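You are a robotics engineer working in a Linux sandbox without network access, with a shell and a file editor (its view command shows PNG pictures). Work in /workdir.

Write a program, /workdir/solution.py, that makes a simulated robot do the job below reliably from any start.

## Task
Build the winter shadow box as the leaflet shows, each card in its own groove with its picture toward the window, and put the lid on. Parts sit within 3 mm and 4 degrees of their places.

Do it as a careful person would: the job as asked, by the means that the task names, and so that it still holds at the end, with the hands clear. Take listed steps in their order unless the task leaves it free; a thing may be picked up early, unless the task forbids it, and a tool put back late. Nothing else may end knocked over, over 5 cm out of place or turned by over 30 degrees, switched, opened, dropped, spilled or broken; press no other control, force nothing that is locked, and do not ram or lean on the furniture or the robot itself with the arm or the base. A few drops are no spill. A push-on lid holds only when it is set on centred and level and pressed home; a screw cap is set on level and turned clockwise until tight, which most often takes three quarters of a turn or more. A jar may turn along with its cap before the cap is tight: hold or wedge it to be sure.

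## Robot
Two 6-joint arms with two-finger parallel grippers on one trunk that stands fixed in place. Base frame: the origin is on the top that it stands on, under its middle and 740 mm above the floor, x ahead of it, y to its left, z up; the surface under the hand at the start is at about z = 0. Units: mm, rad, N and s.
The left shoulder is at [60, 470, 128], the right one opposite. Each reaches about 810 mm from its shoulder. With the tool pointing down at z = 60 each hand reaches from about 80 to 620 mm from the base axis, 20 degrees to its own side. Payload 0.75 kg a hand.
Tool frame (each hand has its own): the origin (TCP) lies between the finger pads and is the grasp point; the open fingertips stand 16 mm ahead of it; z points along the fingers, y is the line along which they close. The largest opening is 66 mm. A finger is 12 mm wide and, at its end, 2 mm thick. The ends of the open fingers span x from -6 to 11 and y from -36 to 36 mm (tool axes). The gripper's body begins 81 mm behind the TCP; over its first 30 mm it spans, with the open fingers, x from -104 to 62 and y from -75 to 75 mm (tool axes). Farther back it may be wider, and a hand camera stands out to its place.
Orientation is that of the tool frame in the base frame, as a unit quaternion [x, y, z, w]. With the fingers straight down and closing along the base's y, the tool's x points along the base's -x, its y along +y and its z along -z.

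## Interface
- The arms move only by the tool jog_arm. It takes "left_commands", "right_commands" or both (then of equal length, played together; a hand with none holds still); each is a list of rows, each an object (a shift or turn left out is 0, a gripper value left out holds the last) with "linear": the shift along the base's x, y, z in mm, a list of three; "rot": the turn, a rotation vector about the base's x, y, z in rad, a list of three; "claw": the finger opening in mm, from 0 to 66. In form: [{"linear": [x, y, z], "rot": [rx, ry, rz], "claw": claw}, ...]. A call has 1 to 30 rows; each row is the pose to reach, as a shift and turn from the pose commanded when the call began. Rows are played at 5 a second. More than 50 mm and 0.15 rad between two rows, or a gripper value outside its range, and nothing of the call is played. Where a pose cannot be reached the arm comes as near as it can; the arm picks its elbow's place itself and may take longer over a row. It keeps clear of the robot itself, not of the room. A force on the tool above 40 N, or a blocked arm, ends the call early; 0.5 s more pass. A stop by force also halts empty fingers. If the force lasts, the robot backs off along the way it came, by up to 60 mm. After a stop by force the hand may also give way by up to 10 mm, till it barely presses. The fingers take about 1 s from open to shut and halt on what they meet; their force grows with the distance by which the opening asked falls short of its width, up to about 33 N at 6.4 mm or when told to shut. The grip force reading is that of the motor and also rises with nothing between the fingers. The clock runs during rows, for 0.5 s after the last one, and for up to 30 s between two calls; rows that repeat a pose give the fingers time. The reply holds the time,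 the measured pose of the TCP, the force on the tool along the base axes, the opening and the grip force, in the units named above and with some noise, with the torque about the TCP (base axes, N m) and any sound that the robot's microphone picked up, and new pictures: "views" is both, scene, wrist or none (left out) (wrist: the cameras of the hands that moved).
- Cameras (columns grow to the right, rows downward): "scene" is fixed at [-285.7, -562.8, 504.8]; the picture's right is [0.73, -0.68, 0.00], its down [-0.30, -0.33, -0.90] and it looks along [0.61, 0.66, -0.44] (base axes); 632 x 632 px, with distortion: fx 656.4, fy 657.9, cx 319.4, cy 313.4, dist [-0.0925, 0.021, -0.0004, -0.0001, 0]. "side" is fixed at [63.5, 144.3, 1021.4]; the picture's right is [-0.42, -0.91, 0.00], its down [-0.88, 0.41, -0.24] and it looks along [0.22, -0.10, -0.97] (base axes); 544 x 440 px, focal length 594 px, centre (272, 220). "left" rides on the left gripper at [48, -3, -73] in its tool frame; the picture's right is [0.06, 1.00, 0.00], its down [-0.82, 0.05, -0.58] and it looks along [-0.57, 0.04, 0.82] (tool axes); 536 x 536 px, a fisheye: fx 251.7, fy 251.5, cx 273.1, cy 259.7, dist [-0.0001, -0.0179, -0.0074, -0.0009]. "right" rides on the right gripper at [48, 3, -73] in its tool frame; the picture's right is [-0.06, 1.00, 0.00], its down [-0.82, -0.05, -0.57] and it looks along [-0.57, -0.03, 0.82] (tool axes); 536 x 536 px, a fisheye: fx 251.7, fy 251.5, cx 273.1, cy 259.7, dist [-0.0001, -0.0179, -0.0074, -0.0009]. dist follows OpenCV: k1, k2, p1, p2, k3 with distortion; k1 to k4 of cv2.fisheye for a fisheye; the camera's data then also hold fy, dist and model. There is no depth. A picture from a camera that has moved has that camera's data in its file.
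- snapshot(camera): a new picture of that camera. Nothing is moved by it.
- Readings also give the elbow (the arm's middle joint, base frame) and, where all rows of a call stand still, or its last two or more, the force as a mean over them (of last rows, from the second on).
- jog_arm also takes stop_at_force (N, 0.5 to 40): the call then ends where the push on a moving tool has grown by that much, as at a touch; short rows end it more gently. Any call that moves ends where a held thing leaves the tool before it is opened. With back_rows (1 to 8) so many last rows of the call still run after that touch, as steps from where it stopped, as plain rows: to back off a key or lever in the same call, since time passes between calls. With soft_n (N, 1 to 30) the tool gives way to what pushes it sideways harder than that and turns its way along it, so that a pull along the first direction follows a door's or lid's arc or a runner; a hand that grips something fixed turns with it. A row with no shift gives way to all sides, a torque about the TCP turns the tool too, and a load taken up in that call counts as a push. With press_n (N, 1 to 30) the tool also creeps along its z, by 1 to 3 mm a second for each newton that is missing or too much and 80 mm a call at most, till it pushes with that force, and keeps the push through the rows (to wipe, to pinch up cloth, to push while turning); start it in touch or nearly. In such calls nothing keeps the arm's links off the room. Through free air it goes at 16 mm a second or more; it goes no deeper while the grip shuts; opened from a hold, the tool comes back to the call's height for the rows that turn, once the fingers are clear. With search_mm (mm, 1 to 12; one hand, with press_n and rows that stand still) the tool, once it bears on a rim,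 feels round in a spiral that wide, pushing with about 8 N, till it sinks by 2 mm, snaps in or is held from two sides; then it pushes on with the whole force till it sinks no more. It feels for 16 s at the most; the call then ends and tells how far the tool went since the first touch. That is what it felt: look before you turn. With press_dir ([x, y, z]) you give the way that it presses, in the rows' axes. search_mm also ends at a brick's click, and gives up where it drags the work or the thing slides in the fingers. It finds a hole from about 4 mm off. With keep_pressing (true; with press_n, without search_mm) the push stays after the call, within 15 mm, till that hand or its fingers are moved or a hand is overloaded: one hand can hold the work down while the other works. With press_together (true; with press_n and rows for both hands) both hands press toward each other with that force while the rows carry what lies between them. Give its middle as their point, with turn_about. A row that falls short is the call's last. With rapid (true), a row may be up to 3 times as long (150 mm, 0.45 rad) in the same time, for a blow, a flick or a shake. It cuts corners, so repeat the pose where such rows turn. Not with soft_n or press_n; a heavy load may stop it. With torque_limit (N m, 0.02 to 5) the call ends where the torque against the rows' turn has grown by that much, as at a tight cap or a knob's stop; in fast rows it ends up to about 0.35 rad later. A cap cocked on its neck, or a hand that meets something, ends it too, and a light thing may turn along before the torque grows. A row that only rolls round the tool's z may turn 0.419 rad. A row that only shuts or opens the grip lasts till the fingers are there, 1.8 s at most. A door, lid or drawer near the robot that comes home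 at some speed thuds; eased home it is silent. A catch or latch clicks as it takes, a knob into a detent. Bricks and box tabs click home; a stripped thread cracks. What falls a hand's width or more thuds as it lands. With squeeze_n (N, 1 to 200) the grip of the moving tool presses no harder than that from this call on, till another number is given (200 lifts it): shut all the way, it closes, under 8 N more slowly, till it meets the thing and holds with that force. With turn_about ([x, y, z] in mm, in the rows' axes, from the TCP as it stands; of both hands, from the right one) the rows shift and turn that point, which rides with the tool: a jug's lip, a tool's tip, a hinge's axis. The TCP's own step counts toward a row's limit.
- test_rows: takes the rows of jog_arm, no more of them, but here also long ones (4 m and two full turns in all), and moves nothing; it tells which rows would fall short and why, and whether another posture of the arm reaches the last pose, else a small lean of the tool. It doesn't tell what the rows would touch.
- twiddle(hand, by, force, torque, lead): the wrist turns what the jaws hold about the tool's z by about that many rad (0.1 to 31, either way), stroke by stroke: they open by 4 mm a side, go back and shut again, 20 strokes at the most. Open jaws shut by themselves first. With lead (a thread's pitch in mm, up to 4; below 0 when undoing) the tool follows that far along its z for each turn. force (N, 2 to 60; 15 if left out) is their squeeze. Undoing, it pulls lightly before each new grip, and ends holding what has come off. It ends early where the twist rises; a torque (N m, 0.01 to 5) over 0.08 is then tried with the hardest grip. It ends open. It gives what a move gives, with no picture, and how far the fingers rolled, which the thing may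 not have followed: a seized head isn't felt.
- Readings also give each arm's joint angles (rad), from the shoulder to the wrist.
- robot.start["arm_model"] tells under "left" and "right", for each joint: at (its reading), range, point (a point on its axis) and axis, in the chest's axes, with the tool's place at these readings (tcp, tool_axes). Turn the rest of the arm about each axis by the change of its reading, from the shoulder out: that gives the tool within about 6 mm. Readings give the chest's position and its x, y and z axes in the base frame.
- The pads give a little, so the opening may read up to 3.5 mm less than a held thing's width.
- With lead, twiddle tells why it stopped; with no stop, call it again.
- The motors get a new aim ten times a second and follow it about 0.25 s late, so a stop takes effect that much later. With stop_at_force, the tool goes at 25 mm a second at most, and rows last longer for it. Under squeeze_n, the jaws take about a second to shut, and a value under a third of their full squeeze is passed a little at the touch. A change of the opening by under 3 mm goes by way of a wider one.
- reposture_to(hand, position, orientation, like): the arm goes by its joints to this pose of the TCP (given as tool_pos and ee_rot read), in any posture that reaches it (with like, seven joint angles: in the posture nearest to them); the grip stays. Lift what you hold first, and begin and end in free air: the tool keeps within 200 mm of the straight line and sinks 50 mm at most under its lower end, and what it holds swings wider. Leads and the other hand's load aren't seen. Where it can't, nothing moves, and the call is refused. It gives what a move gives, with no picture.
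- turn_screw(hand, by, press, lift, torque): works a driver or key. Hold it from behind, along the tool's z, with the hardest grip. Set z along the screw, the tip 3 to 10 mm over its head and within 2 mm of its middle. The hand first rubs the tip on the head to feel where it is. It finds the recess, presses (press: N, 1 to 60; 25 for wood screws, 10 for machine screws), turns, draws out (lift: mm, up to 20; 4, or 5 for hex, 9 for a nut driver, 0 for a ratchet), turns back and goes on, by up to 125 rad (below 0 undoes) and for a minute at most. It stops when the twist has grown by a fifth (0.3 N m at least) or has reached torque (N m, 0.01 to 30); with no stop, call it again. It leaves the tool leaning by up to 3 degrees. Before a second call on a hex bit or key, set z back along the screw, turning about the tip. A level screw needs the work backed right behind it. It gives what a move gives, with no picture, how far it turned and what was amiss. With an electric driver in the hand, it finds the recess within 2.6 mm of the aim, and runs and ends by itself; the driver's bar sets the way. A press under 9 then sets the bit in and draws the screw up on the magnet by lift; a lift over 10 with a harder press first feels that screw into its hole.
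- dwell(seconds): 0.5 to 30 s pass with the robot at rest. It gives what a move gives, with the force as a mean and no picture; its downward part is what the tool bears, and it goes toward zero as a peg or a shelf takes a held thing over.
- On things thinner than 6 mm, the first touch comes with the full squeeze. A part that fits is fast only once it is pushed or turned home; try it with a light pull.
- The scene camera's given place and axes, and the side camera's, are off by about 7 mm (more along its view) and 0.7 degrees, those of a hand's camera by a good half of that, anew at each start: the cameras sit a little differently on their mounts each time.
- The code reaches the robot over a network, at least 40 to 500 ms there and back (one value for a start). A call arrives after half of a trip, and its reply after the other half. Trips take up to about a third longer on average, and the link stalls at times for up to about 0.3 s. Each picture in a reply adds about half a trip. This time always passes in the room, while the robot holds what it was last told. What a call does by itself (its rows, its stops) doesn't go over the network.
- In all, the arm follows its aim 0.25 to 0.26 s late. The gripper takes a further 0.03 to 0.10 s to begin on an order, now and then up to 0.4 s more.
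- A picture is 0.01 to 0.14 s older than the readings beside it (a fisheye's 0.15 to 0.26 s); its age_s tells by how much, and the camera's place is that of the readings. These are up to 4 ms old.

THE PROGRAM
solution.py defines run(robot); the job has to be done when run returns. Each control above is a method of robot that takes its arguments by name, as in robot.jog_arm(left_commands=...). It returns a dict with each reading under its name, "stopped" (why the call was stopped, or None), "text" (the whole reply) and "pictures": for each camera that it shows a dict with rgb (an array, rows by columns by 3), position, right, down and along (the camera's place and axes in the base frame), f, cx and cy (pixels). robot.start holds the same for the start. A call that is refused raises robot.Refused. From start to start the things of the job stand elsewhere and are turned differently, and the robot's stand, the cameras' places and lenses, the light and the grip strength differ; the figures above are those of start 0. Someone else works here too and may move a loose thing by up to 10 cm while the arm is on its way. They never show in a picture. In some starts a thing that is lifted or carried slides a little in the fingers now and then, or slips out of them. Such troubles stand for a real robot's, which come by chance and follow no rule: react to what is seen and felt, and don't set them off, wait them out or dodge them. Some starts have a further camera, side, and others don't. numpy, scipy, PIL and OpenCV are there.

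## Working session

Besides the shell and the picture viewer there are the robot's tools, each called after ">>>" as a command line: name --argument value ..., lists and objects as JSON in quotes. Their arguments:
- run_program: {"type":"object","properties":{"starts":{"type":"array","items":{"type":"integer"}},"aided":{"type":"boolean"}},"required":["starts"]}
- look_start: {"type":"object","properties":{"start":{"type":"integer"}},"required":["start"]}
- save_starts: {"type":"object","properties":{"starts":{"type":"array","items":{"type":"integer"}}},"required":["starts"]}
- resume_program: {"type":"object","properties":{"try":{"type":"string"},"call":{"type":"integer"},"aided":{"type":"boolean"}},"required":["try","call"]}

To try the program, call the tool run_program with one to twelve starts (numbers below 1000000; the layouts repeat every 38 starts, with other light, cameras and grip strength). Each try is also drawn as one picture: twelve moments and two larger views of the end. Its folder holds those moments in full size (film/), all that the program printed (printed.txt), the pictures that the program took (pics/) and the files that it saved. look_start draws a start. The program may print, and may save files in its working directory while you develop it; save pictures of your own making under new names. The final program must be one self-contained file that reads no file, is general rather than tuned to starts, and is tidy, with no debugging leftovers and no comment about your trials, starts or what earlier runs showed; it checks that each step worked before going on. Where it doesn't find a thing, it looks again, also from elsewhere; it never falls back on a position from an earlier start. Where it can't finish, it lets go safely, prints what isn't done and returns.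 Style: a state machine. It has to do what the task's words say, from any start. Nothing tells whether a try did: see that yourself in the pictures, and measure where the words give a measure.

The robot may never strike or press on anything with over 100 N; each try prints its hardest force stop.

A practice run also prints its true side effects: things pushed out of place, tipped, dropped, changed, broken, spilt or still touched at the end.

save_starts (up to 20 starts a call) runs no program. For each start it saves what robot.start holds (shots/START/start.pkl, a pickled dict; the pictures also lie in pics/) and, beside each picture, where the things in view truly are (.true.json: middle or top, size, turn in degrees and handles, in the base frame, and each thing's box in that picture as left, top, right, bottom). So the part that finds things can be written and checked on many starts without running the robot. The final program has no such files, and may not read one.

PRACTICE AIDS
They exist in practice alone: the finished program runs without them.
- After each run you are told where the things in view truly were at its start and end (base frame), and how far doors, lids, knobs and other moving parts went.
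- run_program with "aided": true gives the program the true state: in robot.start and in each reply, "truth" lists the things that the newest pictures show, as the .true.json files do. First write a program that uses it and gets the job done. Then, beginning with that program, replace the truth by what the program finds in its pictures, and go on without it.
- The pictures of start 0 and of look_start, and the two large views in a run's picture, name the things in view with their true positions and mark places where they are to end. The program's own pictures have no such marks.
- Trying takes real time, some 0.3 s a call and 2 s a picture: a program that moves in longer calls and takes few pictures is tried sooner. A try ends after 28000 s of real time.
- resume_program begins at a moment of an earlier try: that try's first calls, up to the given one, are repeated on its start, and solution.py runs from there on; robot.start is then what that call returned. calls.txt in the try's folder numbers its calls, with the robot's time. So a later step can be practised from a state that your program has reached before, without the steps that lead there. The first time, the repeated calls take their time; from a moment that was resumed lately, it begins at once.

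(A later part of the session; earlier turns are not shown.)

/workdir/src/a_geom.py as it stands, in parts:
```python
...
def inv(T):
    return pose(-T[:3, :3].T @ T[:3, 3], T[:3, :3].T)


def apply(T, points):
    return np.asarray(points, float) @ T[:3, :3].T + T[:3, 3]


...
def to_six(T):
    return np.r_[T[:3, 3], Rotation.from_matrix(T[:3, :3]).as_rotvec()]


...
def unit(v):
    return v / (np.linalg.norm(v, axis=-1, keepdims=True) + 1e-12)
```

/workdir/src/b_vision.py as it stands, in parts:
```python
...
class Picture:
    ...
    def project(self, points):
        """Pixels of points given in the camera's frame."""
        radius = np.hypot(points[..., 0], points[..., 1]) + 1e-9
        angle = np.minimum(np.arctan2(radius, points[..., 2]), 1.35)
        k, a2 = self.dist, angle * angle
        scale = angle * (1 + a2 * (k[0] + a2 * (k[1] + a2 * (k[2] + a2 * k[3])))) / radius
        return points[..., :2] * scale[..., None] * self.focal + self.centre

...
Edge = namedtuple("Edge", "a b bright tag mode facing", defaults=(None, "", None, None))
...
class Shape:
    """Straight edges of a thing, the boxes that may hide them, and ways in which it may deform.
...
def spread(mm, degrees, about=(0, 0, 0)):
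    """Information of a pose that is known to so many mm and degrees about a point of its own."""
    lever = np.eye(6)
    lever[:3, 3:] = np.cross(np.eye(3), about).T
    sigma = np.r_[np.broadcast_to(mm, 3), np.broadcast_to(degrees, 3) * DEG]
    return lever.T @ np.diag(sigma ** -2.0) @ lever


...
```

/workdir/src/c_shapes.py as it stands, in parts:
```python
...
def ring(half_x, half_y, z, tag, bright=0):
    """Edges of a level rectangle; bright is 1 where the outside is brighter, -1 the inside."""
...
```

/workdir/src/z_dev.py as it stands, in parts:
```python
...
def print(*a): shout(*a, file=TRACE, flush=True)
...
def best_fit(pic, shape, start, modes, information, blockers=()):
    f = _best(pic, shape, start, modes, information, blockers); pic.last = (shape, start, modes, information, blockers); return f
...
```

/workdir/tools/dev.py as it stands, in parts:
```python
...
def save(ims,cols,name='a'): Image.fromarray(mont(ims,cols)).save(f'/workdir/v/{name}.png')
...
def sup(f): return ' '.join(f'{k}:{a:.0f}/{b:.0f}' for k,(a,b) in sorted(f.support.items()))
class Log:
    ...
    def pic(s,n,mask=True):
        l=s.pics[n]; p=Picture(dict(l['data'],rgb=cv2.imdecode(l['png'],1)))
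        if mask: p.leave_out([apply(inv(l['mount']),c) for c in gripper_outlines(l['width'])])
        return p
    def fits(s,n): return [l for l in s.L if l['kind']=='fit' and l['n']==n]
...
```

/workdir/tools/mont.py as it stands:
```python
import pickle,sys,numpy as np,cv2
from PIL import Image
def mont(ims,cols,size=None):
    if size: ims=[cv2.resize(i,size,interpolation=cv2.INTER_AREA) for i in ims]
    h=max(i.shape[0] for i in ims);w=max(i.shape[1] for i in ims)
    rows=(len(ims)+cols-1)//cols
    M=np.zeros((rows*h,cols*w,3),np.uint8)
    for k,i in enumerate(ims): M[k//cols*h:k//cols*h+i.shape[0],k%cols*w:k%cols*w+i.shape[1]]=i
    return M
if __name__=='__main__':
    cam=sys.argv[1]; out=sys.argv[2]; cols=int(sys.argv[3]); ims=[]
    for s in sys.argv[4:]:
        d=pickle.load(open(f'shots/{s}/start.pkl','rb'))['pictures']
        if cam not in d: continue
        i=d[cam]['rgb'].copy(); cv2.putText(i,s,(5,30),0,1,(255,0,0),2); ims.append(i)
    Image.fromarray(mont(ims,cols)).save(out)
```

View /workdir/v/a.png

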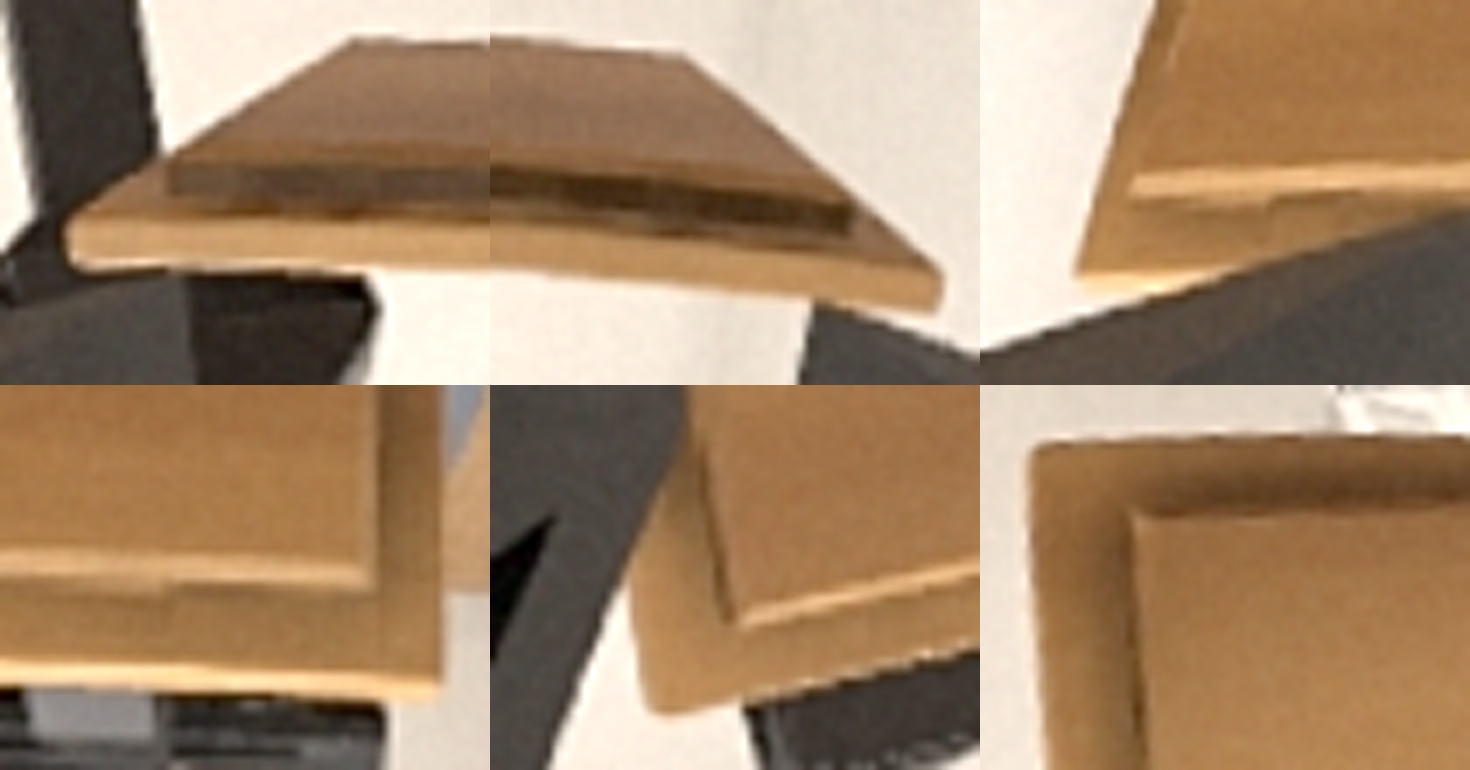

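```bash
cd /workdir/tools; cat > l3.py <<'E'
from dev import *
g=Log('013_start1'); Gl=g.pics[17]['load']
def mode(zs=(),xs=(),ys=(),K=6):
    def f(P):
        m=np.zeros((len(P),K,3))
        for k in zs: m[:,k,2]=1
        if np.ptp(P[:,0])<1e-6:
            for k,s in xs: m[:,k,0]=s*np.sign(P[:,0])
        else:
            for k,s in ys: m[:,k,1]=s*np.sign(P[:,1])
        return m
    return f
def R(hx,hy,z,tag,m): return [e._replace(mode=m) for e in ring(hx,hy,z,tag)]
zt,zp,px,py,c,ch=11,6,65,43.5,2,2
E=R(74,53,zt,'t',mode([0]))+R(74,53,zp,'p',mode([1]))+R(px,py,ch,'c',mode([5],[(2,1)],[(3,1)]))+R(px-c,py-c,0,'u',mode([],[(2,1),(4,-1)],[(3,1),(4,-1)]))
sh=Shape(E,[((-74,-53,zp),(74,53,zt)),((-px,-py,ch),(px,py,zp)),((-px+c,-py+c,0),(px-c,py-c,ch))],[1]*6,spacing=2)
for n in (18,20,25,19):
    l=g.pics[n]; p=g.pic(n); T=inv(l['tool']@l['mount'])@l['tools']['right'][0]@Gl
    f=best_fit(p,sh,T,np.zeros(6),spread(4,2)); print(n,'%.2f'%f.score,sup(f),f.modes+[zt,zp,px,py,c,ch])
# knob
rim=[(12.5*np.cos(a),12.5*np.sin(a),34) for a in np.linspace(0,2*np.pi,25)]
def km(P):
    m=np.zeros((len(P),2,3)); m[:,0,:2]=unit(P[:,:2]); return m
sh=Shape(R(74,53,12,'plate',mode([1],K=2))+[Edge(a,b,None,'knob',km) for a,b in zip(rim,rim[1:])],[],[1,3],spacing=2)
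for d,ns in(('013_start1',(10,11,12,13,14,15,16,17,21)),('009_start3',(13,14)),('008_start24',(17,18))):
  g=Log(d)
  for n in ns:
    l=g.pics[n]; F=g.fits(n)
    if F: T=F[0]['fit'][0]
    elif l['load'] is not None: T=inv(l['mount'])@l['load']
    else: continue
    f=best_fit(g.pic(n),sh,T,np.zeros(2),spread(2,1)); print(d,n,'%.2f'%f.score,sup(f),f.modes+[12.5,12],to_six(inv(T)@f.pose)*[1,1,1,57,57,57])
E
python3 l3.py
```

```text
18 0.82 c:114/143 p:143/159 u:113/140 [11.    6.42 65.52 42.29  0.27  1.3 ]
20 0.84 c:131/149 p:133/162 t:22/28 u:126/143 [10.94  7.77 66.06 41.77  0.05  0.11]
25 0.82 c:49/56 p:78/90 t:33/49 u:98/108 [ 9.75  4.7  66.   44.75 -0.39  0.21]
19 0.80 c:117/142 p:109/140 t:31/34 u:114/137 [ 9.2   8.5  64.55 43.51  0.06  0.07]
013_start1 10 0.87 knob:16/18 plate:100/107 [12.68 13.02] [-0.02 -0.03  0.69  0.06  0.01 -0.01]
013_start1 11 0.88 knob:26/30 plate:157/169 [12.76 13.1 ] [-0.    0.    0.82  0.06 -0.07  0.01]
013_start1 12 0.90 knob:43/48 plate:187/199 [12.97 12.57] [ 0.19 -0.01  1.41  0.07  0.41  0.01]
013_start1 13 0.87 knob:48/62 plate:216/229 [13.   12.67] [0.25 0.   1.32 0.04 0.37 0.02]
013_start1 15 0.87 knob:23/34 plate:218/231 [13.13 12.33] [-0.15 -1.45  2.99 -0.25  0.24 -0.08]
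013_start1 16 0.76 knob:22/37 plate:188/230 [11.68 10.57] [-0.14 -1.53  4.78 -0.31  0.21 -0.09]
013_start1 17 0.73 knob:15/31 plate:183/231 [14.5  15.04] [-0.76 -1.55 -0.1  -0.66 -0.72  0.04]
013_start1 21 0.74 knob:24/34 plate:179/230 [13.19 12.28] [-0.09 -1.11  2.72  0.22 -0.05  0.02]
009_start3 13 0.84 knob:15/18 plate:98/108 [12.65 12.91] [ 0.01 -0.06  0.85 -0.21  0.1   0.01]
009_start3 14 0.85 knob:25/30 plate:152/169 [12.8  13.27] [ 0.    0.01  0.59  0.06 -0.01 -0.01]
008_start24 17 0.82 knob:15/18 plate:96/107 [13.   12.83] [ 0.07 -0.01  0.9   0.3   0.06  0.02]
008_start24 18 0.85 knob:25/30 plate:157/173 [12.81 13.35] [0.01 0.   0.58 0.18 0.04 0.  ]
```

```bash
cd /workdir/tools; cat > h1.py <<'E'
from dev import *
g=Log('013_start1'); ims=[]
for n,crop in ((23,(200,30,420,300)),(24,(170,30,390,300)),(25,(160,130,380,400))):
    l=g.pics[n]; p=g.pic(n); T=inv(l['tool']@l['mount'])@l['tools']['right'][0]
    sc=2.5; im=cv2.resize(np.clip((p.rgb/255)**.55*290,0,255).astype(np.uint8),None,fx=sc,fy=sc,interpolation=cv2.INTER_CUBIC)
    for z in range(-200,21,20):
        for a in range(-120,121,20):
            P=(a,0,z) if n==23 else (0,a,z)
            u=(p.project(apply(T,P))+.5)*sc-.5; cv2.circle(im,tuple(np.round(u).astype(int)),2,(255,0,0) if a==0 or z in(0,-100) else (0,255,0),-1)
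    c=[int(sc*v) for v in crop]; ims.append(np.ascontiguousarray(im[c[1]:c[3],c[0]:c[2]]))
save(ims,3)
E
python3 h1.py
```

```text
(no output)
```

View /workdir/v/a.png

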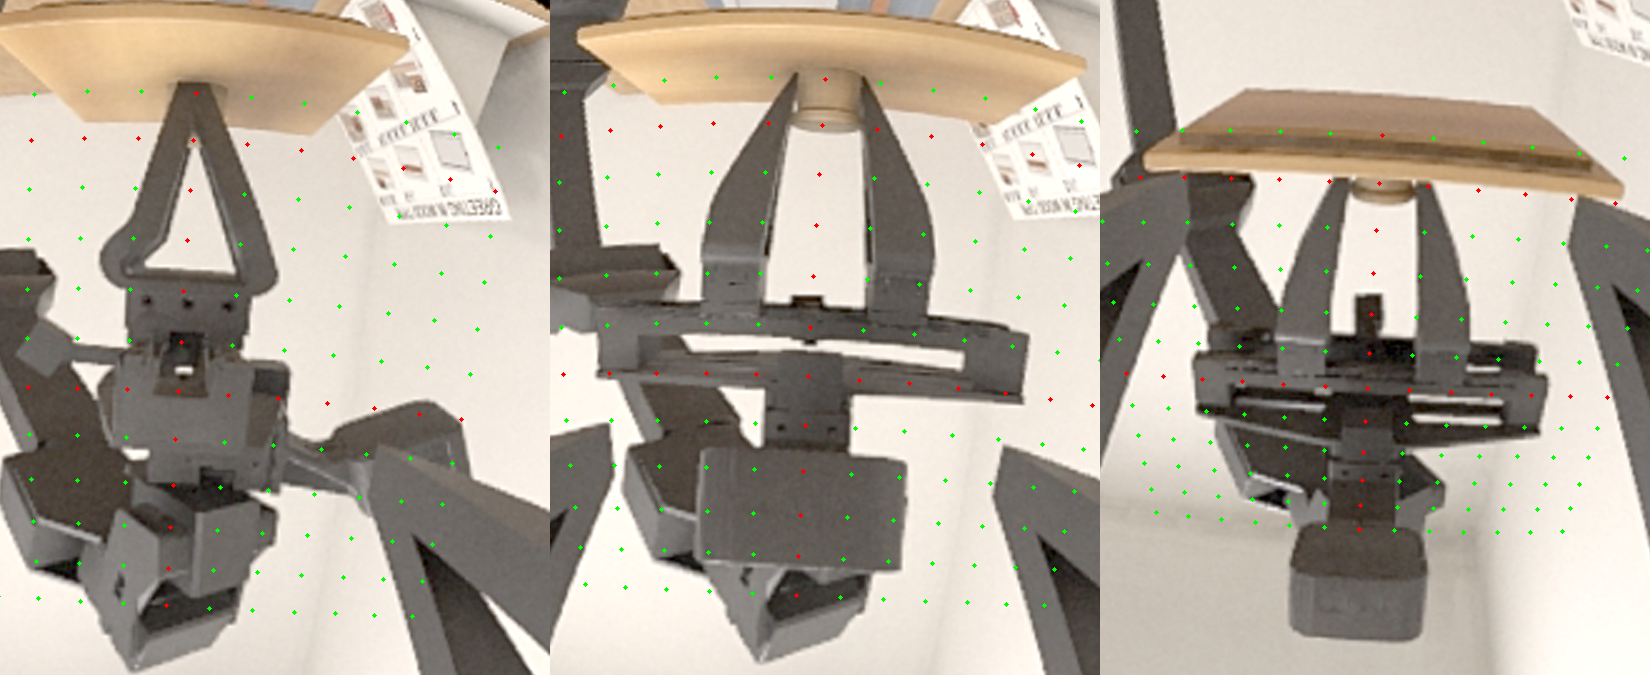

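```bash
cd /workdir; ls; ls src exp tools runs; wc -l src/*.py exp/*.py; cat src/a_geom.py
```

```text
exp
pics
runs
shots
solution.py
src
start0
tools
v
exp:
lid.py
pick.py
servo.py
servo2.py
survey.py

runs:
003_start2
004_start2
005_start2
006_start0
006_start12
006_start2
007_start1
007_start24
007_start3
008_start1
008_start24
008_start3
009_start1
009_start3
010_start1
010_start5
011_start5
012_start5
013_start1

src:
a_geom.py
b_vision.py
c_shapes.py
d_chain.py
e_belief.py
f_arm.py
g_room.py
h_cards.py
z_dev.py

tools:
arm.py
base0.py
base1.py
build.py
c1.py
c2.py
c3.py
cv.py
dev.py
f1.py
f2.py
f3.py
f4.py
f5.py
feas.py
g1.py
g2.py
g3.py
g4.py
g5.py
geo.py
h1.py
hand1.py
hand1t.py
hand2t.py
kin.py
l1.py
l2.py
l3.py
lv.py
m1.py
m2.py
m3.py
m4.py
m5.py
mont.py
show.py
summ.py
summ2.py
t1.py
t2.py
t3.py
t4.py
t5.py
t6.py
t7.py
t8.py
t9.py
   87 src/a_geom.py
  287 src/b_vision.py
   93 src/c_shapes.py
   79 src/d_chain.py
  129 src/e_belief.py
  174 src/f_arm.py
  211 src/g_room.py
   30 src/h_cards.py
   47 src/z_dev.py
   26 exp/lid.py
   76 exp/pick.py
   21 exp/servo.py
   23 exp/servo2.py
   21 exp/survey.py
 1304 total
from collections import namedtuple

import cv2
import numpy as np
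from scipy.optimize import least_squares, linear_sum_assignment
from scipy.spatial.transform import Rotation

X, Y, Z = np.eye(3)
DEG = np.pi / 180


# ------------------------------------------------------------------ poses (4 x 4, mm)

def pose(p=(0, 0, 0), R=None):
    T = np.eye(4)
    T[:3, 3] = p
    if R is not None:
        T[:3, :3] = R
    return T


def turn(rotvec):
    return pose(R=cv2.Rodrigues(np.array(rotvec, float))[0])


def inv(T):
    return pose(-T[:3, :3].T @ T[:3, 3], T[:3, :3].T)


def apply(T, points):
    return np.asarray(points, float) @ T[:3, :3].T + T[:3, 3]


def from_six(v):
    """Pose from a shift and a rotation vector."""
    return pose(v[:3]) @ turn(v[3:6])


def to_six(T):
    return np.r_[T[:3, 3], Rotation.from_matrix(T[:3, :3]).as_rotvec()]


def gap(T, goal):
    """Shift and turn, along the base axes, that take T to goal."""
    return np.r_[goal[:3, 3] - T[:3, 3], Rotation.from_matrix(goal[:3, :3] @ T[:3, :3].T).as_rotvec()]


def shifted(T, six):
    return pose(T[:3, 3] + six[:3], (turn(six[3:]) @ T)[:3, :3])


def between(T, goal, part):
    return shifted(T, part * gap(T, goal))


def raised(T, height):
    return pose(height * Z) @ T


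def about(point, rotvec):
    """A turn about a point."""
    return pose(point) @ turn(rotvec) @ pose(-np.asarray(point, float))


def adjoint(T):
    """Takes a small shift and turn in T's own axes to the axes that T is given in."""
    A = np.kron(np.eye(2), T[:3, :3])
    A[:3, 3:] = np.cross(T[:3, 3], T[:3, :3].T).T
    return A


def standing(x, y, yaw, z=0.0):
    return pose((x, y, z)) @ turn(yaw * Z)


def yaw_of(T):
    return np.arctan2(T[1, 0], T[0, 0])


def nearest_rotation(M):
    u, _, vt = np.linalg.svd(np.asarray(M, float))
    return u @ vt


def unit(v):
    return v / (np.linalg.norm(v, axis=-1, keepdims=True) + 1e-12)
```

```bash
cd /workdir; cat src/b_vision.py
```

```text
# ------------------------------------------------------------------ pictures and edge fitting

class Picture:
    """A hand camera's picture with its lens, and a mask of the part that shows the room."""

    def __init__(self, data):
        self.rgb = np.asarray(data["rgb"])
        self.focal = np.array([data["f"], data.get("fy", data["f"])], float)
        self.centre = np.array([data["cx"], data["cy"]], float)
        self.dist = np.asarray(data["dist"], float)
        axes = np.array([data["right"], data["down"], data["along"]], float).T
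        self.read_pose = pose(data["position"], nearest_rotation(axes))
        self.log = np.log(cv2.GaussianBlur(self.rgb.astype(np.float32), (0, 0), 0.7) + 25)
        rows, cols = np.indices(self.rgb.shape[:2])
        height, width = rows.shape
        self.lit = np.hypot(rows - height / 2, cols - width / 2) < 0.5 * min(rows.shape) - 12
        self.lit &= np.hypot(rows - self.centre[1], cols - self.centre[0]) < 0.5 * min(rows.shape) - 8
        self.free = self.lit

    def leave_out(self, outlines):
        """Takes polygons, given in the camera's frame, out of the free part of the picture."""
        covered = np.zeros(self.lit.shape, np.uint8)
        for corners in outlines:
            ends = np.roll(corners, -1, axis=0)
            dense = np.linspace(corners, ends, 30, axis=1).reshape(-1, 3)
            cv2.fillPoly(covered, [np.round(self.project(dense)).astype(np.int32)], 1)
        self.free = self.lit & (cv2.dilate(covered, np.ones((9, 9), np.uint8)) == 0)

    def project(self, points):
        """Pixels of points given in the camera's frame."""
        radius = np.hypot(points[..., 0], points[..., 1]) + 1e-9
        angle = np.minimum(np.arctan2(radius, points[..., 2]), 1.35)
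        k, a2 = self.dist, angle * angle
        scale = angle * (1 + a2 * (k[0] + a2 * (k[1] + a2 * (k[2] + a2 * k[3])))) / radius
        return points[..., :2] * scale[..., None] * self.focal + self.centre

    def inside(self, mask, uv):
        col = np.clip(np.round(uv[..., 0]).astype(int), 0, mask.shape[1] - 1)
        row = np.clip(np.round(uv[..., 1]).astype(int), 0, mask.shape[0] - 1)
        return mask[row, col]

    @staticmethod
    def sample(image, uv):
        uv = uv.astype(np.float32)
        return cv2.remap(image, uv[..., 0], uv[..., 1], cv2.INTER_LINEAR, borderMode=cv2.BORDER_REPLICATE)

    def slopes(self, uv, normal, reach, step=0.5):
        """Change of log colour per pixel along each normal, within reach of uv."""
        offsets = np.arange(-reach - step, reach + 1.5 * step, step)
        line = uv[:, None] + offsets[None, :, None] * normal[:, None]
        along = normal[:, None, ::-1] * [0.8, -0.8]
        ahead, behind = line + 0.6 * normal[:, None], line - 0.6 * normal[:, None]
        change = sum(self.sample(self.log, ahead + s * along) - self.sample(self.log, behind + s * along)
                     for s in (-1, 1))
        return offsets, change / 2.4


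Edge = namedtuple("Edge", "a b bright tag mode facing", defaults=(None, "", None, None))
Fit = namedtuple("Fit", "pose modes score support information")


class Shape:
    """Straight edges of a thing, the boxes that may hide them, and ways in which it may deform.

    An edge's `bright` points to its brighter side where that is known. Its `mode` maps
    points to their shifts per unit of each deformation. With `facing` it shows only from that side.
    """

    def __init__(self, edges, boxes=(), mode_spread=(), spacing=3.0):
        self.edges, self.mode_spread = edges, np.array(mode_spread, float)
        self.boxes = np.array(boxes, float).reshape(-1, 2, 3)
        points, along, bright, tags, modes, index = [], [], [], [], [], []
        for i, edge in enumerate(edges):
            a, span = np.array(edge.a, float), np.subtract(edge.b, edge.a)
            count = max(1, int(round(np.linalg.norm(span) / spacing)))
            run = a + np.outer((np.arange(count) + 0.5) / count, span)
            points.append(run)
            along += [span / count] * count
            bright += [np.zeros(3) if edge.bright is None else edge.bright] * count
            tags += [edge.tag] * count
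            index += [i] * count
            modes.append(edge.mode(run) if edge.mode else np.zeros((count, len(self.mode_spread), 3)))
        self.points, self.modes = np.concatenate(points), np.concatenate(modes)
        self.along, self.bright = np.array(along, float), np.array(bright, float)
        self.tags, self.index = np.array(tags), np.array(index)
        self.facing = np.array([np.zeros(3) if e.facing is None else e.facing for e in edges])[self.index]

    def bent(self, modes):
        return self.points + np.einsum("nkj,k->nj", self.modes, modes)


def hidden(points, eye, boxes, skin=0.2):
    """Which points lie behind one of the axis-parallel boxes, seen from eye."""
    if not len(boxes):
        return np.zeros(len(points), bool)
    ray = eye - points
    ray = np.where(np.abs(ray) < 1e-9, 1e-9, ray)[:, None]
    near, far = (boxes[None, :, 0] + skin - points[:, None]) / ray, (boxes[None, :, 1] - skin - points[:, None]) / ray
    enter, leave = np.minimum(near, far).max(2), np.maximum(near, far).min(2)
    return ((enter < leave) & (leave > 0) & (enter < 1)).any(1)


Sight = namedtuple("Sight", "index uv normal sign weight")


def sight(pic, shape, T, modes, blockers=()):
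    """Where the visible edge points of a shape at pose T (camera frame) fall in the picture."""
    points = shape.bent(modes)
    seen = apply(T, points)
    uv = pic.project(seen)
    ok = pic.inside(pic.free, uv)
    ok &= (unit(inv(T)[:3, 3] - points) * shape.facing).sum(1) > -0.06
    ok[ok] = ~hidden(shape.points[ok], inv(T)[:3, 3], shape.boxes)
    for frame, boxes in blockers:
        ok[ok] = ~hidden(apply(inv(frame), seen[ok]), inv(frame)[:3, 3], boxes)
    index = np.nonzero(ok)[0]
    seen, uv = seen[index], uv[index]
    tangent = (pic.project(seen + 0.1 * shape.along[index] @ T[:3, :3].T) - uv) * 10
    normal = unit(tangent)[:, ::-1] * [1, -1]
    sign = ((pic.project(seen + 0.1 * shape.bright[index] @ T[:3, :3].T) - uv) * normal).sum(1) * 10
    sign = np.where(np.abs(sign) > 0.15, np.sign(sign), 0)
    return Sight(index, uv, normal, sign, np.minimum(np.linalg.norm(tangent, axis=1) / 3, 1.5))


def edge_strength(pic, view, reach):
    offsets, slope = pic.slopes(view.uv, view.normal, reach)
    strength = np.sqrt((slope ** 2).mean(2) + 2 * slope.var(2))
    wrong_way = view.sign[:, None] * slope.mean(2) < 0
    return offsets, np.where(wrong_way, 0, strength)


def edge_peaks(pic, view, reach):
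    """Sub-pixel offsets and trust (0 to 1) of all edges that cross each point's normal."""
    offsets, strength = edge_strength(pic, view, reach)
    left, mid, right = strength[:, :-2], strength[:, 1:-1], strength[:, 2:]
    peak = (mid > left) & (mid >= right) & (mid > 0.012)
    fine = np.clip(0.25 * (left - right) / np.minimum(left - 2 * mid + right, -1e-9), -0.25, 0.25)
    return offsets[1:-1] + fine, np.where(peak, mid ** 2 / (mid ** 2 + 0.035 ** 2), 0)


def image_jacobian(pic, shape, T, modes, view):
    """Pixels along the normals per shift and turn of the shape (own axes) and per deformation."""
    points = shape.bent(modes)[view.index]
    seen = apply(T, points)
    per_mm = np.stack([((pic.project(seen + 0.01 * T[:3, k]) - view.uv) * view.normal).sum(1) * 100
                       for k in range(3)], 1)
    return np.hstack([per_mm, np.cross(points, per_mm), np.einsum("nkj,nj->nk", shape.modes[view.index], per_mm)])


def assess(pic, shape, T, modes, blockers=()):
    """For each tag, how much of its edges is met in the picture and how much is in view."""
    view = sight(pic, shape, T, modes, blockers)
    if not len(view.index):
        return {}
    found, trust = edge_peaks(pic, view, 1.5)
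    match = (trust * np.exp(-0.5 * (found / 0.7) ** 2)).max(1) * view.weight
    tags = shape.tags[view.index]
    return {tag: np.array([match[tags == tag].sum(), view.weight[tags == tag].sum()]) for tag in set(tags)}


def evidence(support):
    return sum(met - 0.45 * shown for met, shown in support.values())


def fit_shape(pic, shape, start, modes, prior, reaches=(3, 2, 1.5), blockers=()):
    """Moves a shape from its start pose (camera frame) onto the picture's edges.

    prior is (pose, 6 x 6 information in that pose's own axes). The fit's information is
    what the edges alone tell about the pose.
    """
    T, count = start, len(shape.mode_spread)
    pull = np.zeros((6 + count, 6 + count))
    pull[:6, :6], pull[6:, 6:] = prior[1], np.diag(shape.mode_spread ** -2.0)
    for reach in reaches:
        view = sight(pic, shape, T, modes, blockers)
        if len(view.index) < 8:
            return Fit(T, modes, 0.0, {}, np.zeros((6, 6)))
        found, trust = edge_peaks(pic, view, reach)
        J = image_jacobian(pic, shape, T, modes, view)
        away, step = np.r_[to_six(inv(prior[0]) @ T), modes], np.zeros(6 + count)
        for width in reach * np.array([0.7, 0.55, 0.45, 0.35, 0.3, 0.3]):
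            liking = trust * np.exp(-0.5 * ((found - (J @ step)[:, None]) / width) ** 2)
            best = liking.argmax(1)[:, None]
            target = np.take_along_axis(found, best, 1)[:, 0]
            weight = np.take_along_axis(liking, best, 1)[:, 0] * view.weight / (0.5 + width) ** 2
            total = J.T @ (J * weight[:, None]) + pull
            step = np.linalg.solve(total, J.T @ (weight * target) - pull @ away)
        T, modes = T @ from_six(step), modes + step[6:]
    support = assess(pic, shape, T, modes, blockers)
    met, shown = sum(support.values(), np.zeros(2))
    return Fit(T, modes, met / (shown + 10), support, np.linalg.inv(np.linalg.inv(total)[:6, :6]) - prior[1])


def likely_poses(pic, shape, start, modes, covariance, blockers=(), keep=3):
    """Starts for a fit: poses and deformations near start under which many edges are met."""
    view = sight(pic, shape, start, modes, blockers)
    if len(view.index) < 8:
        return []
    J = image_jacobian(pic, shape, start, modes, view)
    root = np.zeros((J.shape[1],) * 2)
    root[:6, :6], root[6:, 6:] = np.linalg.cholesky(covariance), np.diag(shape.mode_spread)
    wander = np.linalg.norm(J @ root, axis=1)
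    reach = int(np.clip(2.5 * np.percentile(wander, 80), 4, 24))
    found, trust = edge_peaks(pic, view, reach)
    trust = (trust * view.weight[:, None]).astype(np.float32)
    dice, rows = np.random.default_rng(0), np.arange(len(J))
    tries = dice.normal(size=(1500, len(root)))
    for blur in (2.5, 1.8, 1.3, 1.0, 0.8):
        bell = np.exp(-0.5 * (np.arange(-14, 15) * 0.5 / blur) ** 2)
        table = np.pad(np.max([np.roll(trust, k - 14, 1) * b for k, b in enumerate(bell) if b > 0.05], 0), ((0, 0), (1, 1)))
        moves = (tries @ (J @ root).T).astype(np.float32)
        columns = np.clip(2 * (moves + reach) + 1.5, 0, table.shape[1] - 1).astype(int)
        worth = table[rows, columns].sum(1) / view.weight.sum() - 0.002 * (tries ** 2).sum(1)
        leaders = []
        for i in np.argsort(-worth)[:300]:
            if len(leaders) < 4 * keep and all(np.abs(moves[i] - moves[j]).mean() > 1.0 for j in leaders):
                leaders.append(i)
        narrow = np.linalg.inv((J @ root).T @ (J @ root) / (len(J) * (0.5 * blur) ** 2) + 4 * np.eye(len(root)))
        jitter = dice.normal(size=(len(leaders), 80, len(root))) @ np.linalg.cholesky(narrow).T
        jitter[:, 0] = 0
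        best, tries = tries[leaders], (tries[leaders][:, None] + jitter).reshape(-1, len(root))
    return [(start @ from_six(step), modes + step[6:]) for step in best[:keep] @ root.T]


def best_fit(pic, shape, start, modes, information, blockers=()):
    """The best of several fits within what information leaves open round start."""
    starts = [(start, modes)] + likely_poses(pic, shape, start, modes, np.linalg.inv(information), blockers)
    return max((fit_shape(pic, shape, T, bend, (start, information), blockers=blockers) for T, bend in starts),
               key=lambda fit: fit.score)


def spread(mm, degrees, about=(0, 0, 0)):
    """Information of a pose that is known to so many mm and degrees about a point of its own."""
    lever = np.eye(6)
    lever[:3, 3:] = np.cross(np.eye(3), about).T
    sigma = np.r_[np.broadcast_to(mm, 3), np.broadcast_to(degrees, 3) * DEG]
    return lever.T @ np.diag(sigma ** -2.0) @ lever


def sweep(pic, camera, level, centre, radius, yaws, keep=4, cell=2.5):
    """Poses on the table, within radius of centre, at which some level edges match best."""
    half = int((radius + 115) / cell)
    size, rim = 2 * half + 1, int(112 / cell)
    ticks = (np.arange(size) - half) * cell
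    east, north = np.meshgrid(ticks + centre[0], ticks + centre[1])
    layers = {}
    for height in {e.a[2] for e in level}:
        uv = pic.project(apply(inv(camera), np.dstack([east, north, np.full_like(east, height)])))
        flat = cv2.GaussianBlur(pic.sample(pic.log, uv), (0, 0), 0.8)
        layers[height] = np.dstack([flat, pic.inside(pic.free, uv).astype(np.float32)])
    found = []
    for yaw in yaws:
        warp = cv2.getRotationMatrix2D((half, half), yaw / DEG, 1.0)
        maps = {}
        for height, layer in layers.items():
            turned = cv2.warpAffine(layer, warp, (size, size))
            colour, free = np.ascontiguousarray(turned[..., :3]), turned[..., 3] > 0.99
            slope = [cv2.Sobel(colour, cv2.CV_32F, 1 - k, k, scale=0.125) for k in (0, 1)]
            grey = [cv2.transform(s, np.full((1, 3), 1 / 3, np.float32)) for s in slope]
            power = [3 * cv2.transform(s * s, np.full((1, 3), 1 / 3, np.float32)) - 2 * g * g
                     for s, g in zip(slope, grey)]
            for k in (0, 1):
                clear = np.maximum(power[k] - 3 * power[1 - k], 0) / (power[k] + 0.02 ** 2)
                for sign in (-1, 0, 1):
                    answer = cv2.dilate(clear * (sign * grey[k] >= 0), np.ones((3, 3), np.uint8))
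                    maps[height, k, sign] = np.cumsum(np.where(free, answer, np.float32(0.25)), axis=k)
        total, length = 0, 0
        for e in level:
            low, high = np.round(np.sort([e.a[:2], e.b[:2]], axis=0) / cell).astype(int)
            k = int(high[0] - low[0] > high[1] - low[1])
            sums = maps[e.a[2], k, 0 if e.bright is None else int(np.sign(e.bright[k]))]
            total = total + (sums[rim + high[1]:size - rim + high[1], rim + high[0]:size - rim + high[0]]
                             - sums[rim + low[1]:size - rim + low[1], rim + low[0]:size - rim + low[0]])
            length += (high - low).max()
        for _ in range(3):
            row, col = np.unravel_index(total.argmax(), total.shape)
            place = standing(*centre[:2], yaw) @ pose((ticks[rim + col], ticks[rim + row], 0))
            found.append((total[row, col] / length, place))
            total[max(row - 4, 0):row + 5, max(col - 4, 0):col + 5] = 0
    chosen = []
    for score, place in sorted(found, key=lambda item: -item[0]):
        if len(chosen) < keep and all(np.linalg.norm(gap(place, other) / [6, 6, 6, 1, 1, 7 * DEG]) > 1
                                      for _, other in chosen):
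            chosen.append((score, place))
    return chosen
```

```bash
cd /workdir; cat src/c_shapes.py src/d_chain.py
```

```text
# ------------------------------------------------------------------ the things of the job
# Case, racks and cards: x along the cards, -y the way the pictures and the window face, z up.

CARD_HALF, CARD_HEIGHT = 65.0, 105.0
RIM, FLOOR, RIB_TOP = 134.0, 22.0, 127.2
WALL_IN, WALL_OUT = (65.5, 44.0), (71.5, 50.0)
GROOVES = 38.5 - 11.0 * np.arange(8)
RACK, SLOTS, SLOT_FLOOR, PIVOT = (73.0, 76.0, 20.0), (-60.0, -20.0, 20.0, 60.0), 8.0, 14.0
LID, KNOB = (74.0, 53.0, 14.0), (12.5, 34.0)
FINGER = np.array([(-27.8, 7.28, -55), (-2.1, 0.04, 16), (7.44, 0.04, 16), (7.44, 2.37, 16), (13.15, 14.26, -12)])


def ring(half_x, half_y, z, tag, bright=0):
    """Edges of a level rectangle; bright is 1 where the outside is brighter, -1 the inside."""
    edges = []
    for s in (-1, 1):
        edges.append(Edge((s * half_x, -half_y, z), (s * half_x, half_y, z), bright * s * X if bright else None, tag))
        edges.append(Edge((-half_x, s * half_y, z), (half_x, s * half_y, z), bright * s * Y if bright else None, tag))
    return edges


def case_shape(filled=0):
    """The case with cards in its first so many grooves."""
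    (xi, yi), (xo, yo) = WALL_IN, WALL_OUT
    edges = ring(xo + 0.1, yo + 0.1, RIM, "rim") + ring(xi - 0.1, yi - 0.1, RIM, "rim", 1)
    edges += ring(74, 53, 0, "foot")
    edges += [Edge((-60, -yi, 125), (60, -yi, 125), None, "window"), Edge((-60, -yo, 125), (60, -yo, 125), None, "window"),
              Edge((-60, -53, 21), (60, -53, 21), None, "window")]
    boxes = [((-xo, yi, 0), (xo, yo, RIM)), ((-xo, -yo, 125), (xo, -yi, RIM)), ((-74, -53, 0), (74, 53, 21))]
    for s in (-1, 1):
        boxes.append(((min(s * xi, s * xo), -yo, 0), (max(s * xi, s * xo), yo, RIM)))
        edges += [Edge((s * xo, t * yo, 26), (s * xo, t * yo, 130), None, "corner") for t in (-1, 1)]
        for y in GROOVES[filled:]:
            edges += [Edge((s * 60.5, y + t * 1.5, 40), (s * 60.5, y + t * 1.5, 121), t * Y, "rib") for t in (-1, 1)]
    if filled:
        boxes.append(((-xi, GROOVES[filled - 1] - 1, FLOOR), (xi, yi, FLOOR + CARD_HEIGHT)))
    return Shape(edges, boxes)


def rack_shape(stocked):
    """A rack with cards in the slots that are stocked; the lean of each card is a deformation."""
    (xr, yr, top), edges = RACK, []
    boxes = [((-xr, -yr, 0), (xr, yr, top))]
    for k, y in enumerate(SLOTS):
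        def lean(points, k=k):
            shifts = np.zeros((len(points), len(SLOTS), 3))
            shifts[:, k, 1] = (points[:, 2] - PIVOT) / (SLOT_FLOOR + CARD_HEIGHT - PIVOT)
            return shifts

        high = SLOT_FLOOR + CARD_HEIGHT
        for s in (-1, 1):
            if stocked[k]:
                facing = Y if s < 0 else None
                edges.append(Edge((-CARD_HALF, y + s, high), (CARD_HALF, y + s, high), None, f"top{k}", lean, facing))
                edges += [Edge((t * CARD_HALF, y + s, top + 3), (t * CARD_HALF, y + s, high), None, "side", lean,
                               None if s > 0 else unit(Y - 0.2 * t * X)) for t in (-1, 1)]
            else:
                edges.append(Edge((-CARD_HALF, y + 1.3 * s, top), (CARD_HALF, y + 1.3 * s, top), s * Y, f"slot{k}"))
        if stocked[k]:
            boxes.append(((-CARD_HALF, y - 1, SLOT_FLOOR), (CARD_HALF, y + 1, high)))
    edges += ring(xr, yr, top, "block") + ring(xr, yr, 0, "foot")
    return Shape(edges, boxes, [3.0] * len(SLOTS))


def lid_shape():
    (xl, yl, top), (radius, high) = LID, KNOB
    rim = [(radius * np.cos(a), radius * np.sin(a), high) for a in np.linspace(0, 2 * np.pi, 25)]
    edges = ring(xl, yl, top, "plate") + [Edge(a, b, None, "knob") for a, b in zip(rim, rim[1:])]
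    return Shape(edges, [((-0.8 * radius, -0.8 * radius, top), (0.8 * radius, 0.8 * radius, high))], spacing=2.5)


def finger_corners(width, side):
    """Tool frame: a finger's root, the two ends of its tip, and a point on its back."""
    return FINGER * [1, side, 1] + [0, side * width / 2, 0]


def finger_shape(width):
    edges = []
    for side in (-1, 1):
        root, tip, nose, nail, back = finger_corners(width, side)
        edges += [Edge(root, tip, -side * Y, "inner"), Edge(tip, nose, -side * Y, "tip"), Edge(nail, back, side * Y, "back")]
    return Shape(edges, spacing=1.2)


def gripper_outlines(width):
    """Polygons in the tool frame that cover the gripper as its camera sees it."""
    outlines = [np.array([(-50, -300, -70), (-50, 300, -70), (-50, 300, -100), (-50, -300, -100)], float)]
    for side in (-1, 1):
        rest = np.array([(12, 29, -22), (16, 24, -28), (16, 300, -28), (-19, 300, -75), (-19, 1, -75)])
        outlines.append(np.vstack([finger_corners(width, side), rest * [1, side, 1] + [0, side * width / 2, 0]]))
    return outlines



# ------------------------------------------------------------------ kinematics

JOINTS = [0, 1, 3, 4, 5, 6]
SHOULDER = np.eye(6)[1]
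WRIST = 200.0


class Chain:
    """The joints of one arm, from the model that the robot gives."""

    def __init__(self, model, chest):
        self.zero = np.array(model["at"])[JOINTS]
        self.points = apply(chest, np.array(model["point"])[JOINTS])
        self.axes = unit(np.array(model["axis"])[JOINTS] @ chest[:3, :3].T)
        self.limits = np.array(model["range"])[JOINTS]
        self.tool = chest @ pose(model["tcp"], nearest_rotation(np.array(model["tool_axes"]).T))
        self.shoulder = self.points[1]
        self.wrist = apply(self.tool, (0, 0, -WRIST))
        self.span = np.linalg.norm(np.diff([self.shoulder, self.points[2], self.wrist], axis=0), axis=1).sum()

    def links(self, q):
        frames = [np.eye(4)]
        for point, axis, angle in zip(self.points, self.axes, q - self.zero):
            step = turn(axis * angle)
            step[:3, 3] = point - step[:3, :3] @ point
            frames.append(frames[-1] @ step)
        return np.array(frames)

    def forward(self, q):
        return self.links(q)[6] @ self.tool

    def jacobian(self, q):
        """The tool's pose, and its shift and turn along the base axes per turn of each joint."""
        frames = self.links(q)
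        T = frames[6] @ self.tool
        axes = np.einsum("nij,nj->ni", frames[:6, :3, :3], self.axes)
        points = np.einsum("nij,nj->ni", frames[:6, :3, :3], self.points) + frames[:6, :3, 3]
        return T, np.vstack([np.cross(axes, T[:3, 3] - points).T, axes.T])

    def inverse(self, goal, seed=None):
        """Joints that reach goal, near seed or else in the usual posture; None if there are none."""
        wrist = apply(goal, (0, 0, -WRIST)) - self.shoulder
        if np.linalg.norm(wrist) > self.span - 2:
            return None
        q = self.usual(goal, wrist) if seed is None else np.array(seed, float)
        for _ in range(25):
            T, J = self.jacobian(q)
            step = np.linalg.solve(J, gap(T, goal))
            q += step / max(1, np.abs(step).max() / 0.4)
            if np.abs(step).max() < 1e-5:
                if seed is None:
                    q[[3, 5]] = (q[[3, 5]] + np.pi) % (2 * np.pi) - np.pi
                return q
        return None

    def usual(self, goal, wrist):
        home = self.wrist - self.shoulder
        q = self.zero.copy()
        q[0] += np.arctan2(home[0] * wrist[1] - home[1] * wrist[0], home[:2] @ wrist[:2]) * self.axes[0, 2]
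        T = self.forward(q)
        q[5] += np.arctan2(goal[:3, 0] @ T[:3, 1], goal[:3, 0] @ T[:3, 0]) * (self.axes[5] @ self.tool[:3, 2])
        return q

    def burden(self, q):
        """The moment of the arm's weight about each joint; about 1 at the shoulder at middle reach."""
        frames = self.links(q)
        axes = np.einsum("nij,nj->ni", frames[:6, :3, :3], self.axes)
        knots = [self.shoulder, apply(frames[3], self.points[2]), apply(frames[3], self.wrist), (frames[6] @ self.tool)[:3, 3]]
        moments = axes @ np.cross(np.diff(knots, axis=0), -Z).T / 300
        moments[2:, 0] = moments[3:, 1] = 0
        return moments @ (1, 0.62, 0.35)

    def room(self, q):
        """How far the joints are from their ends, a stretched elbow and a straight wrist (rad)."""
        stretch = np.linalg.norm(apply(self.links(q)[3], self.wrist) - self.shoulder) / self.span
        return min((q - self.limits[:, 0]).min(), (self.limits[:, 1] - q).min(),
                   2 * np.arccos(min(stretch, 1)) - 0.15, q[4] - 0.2)
```

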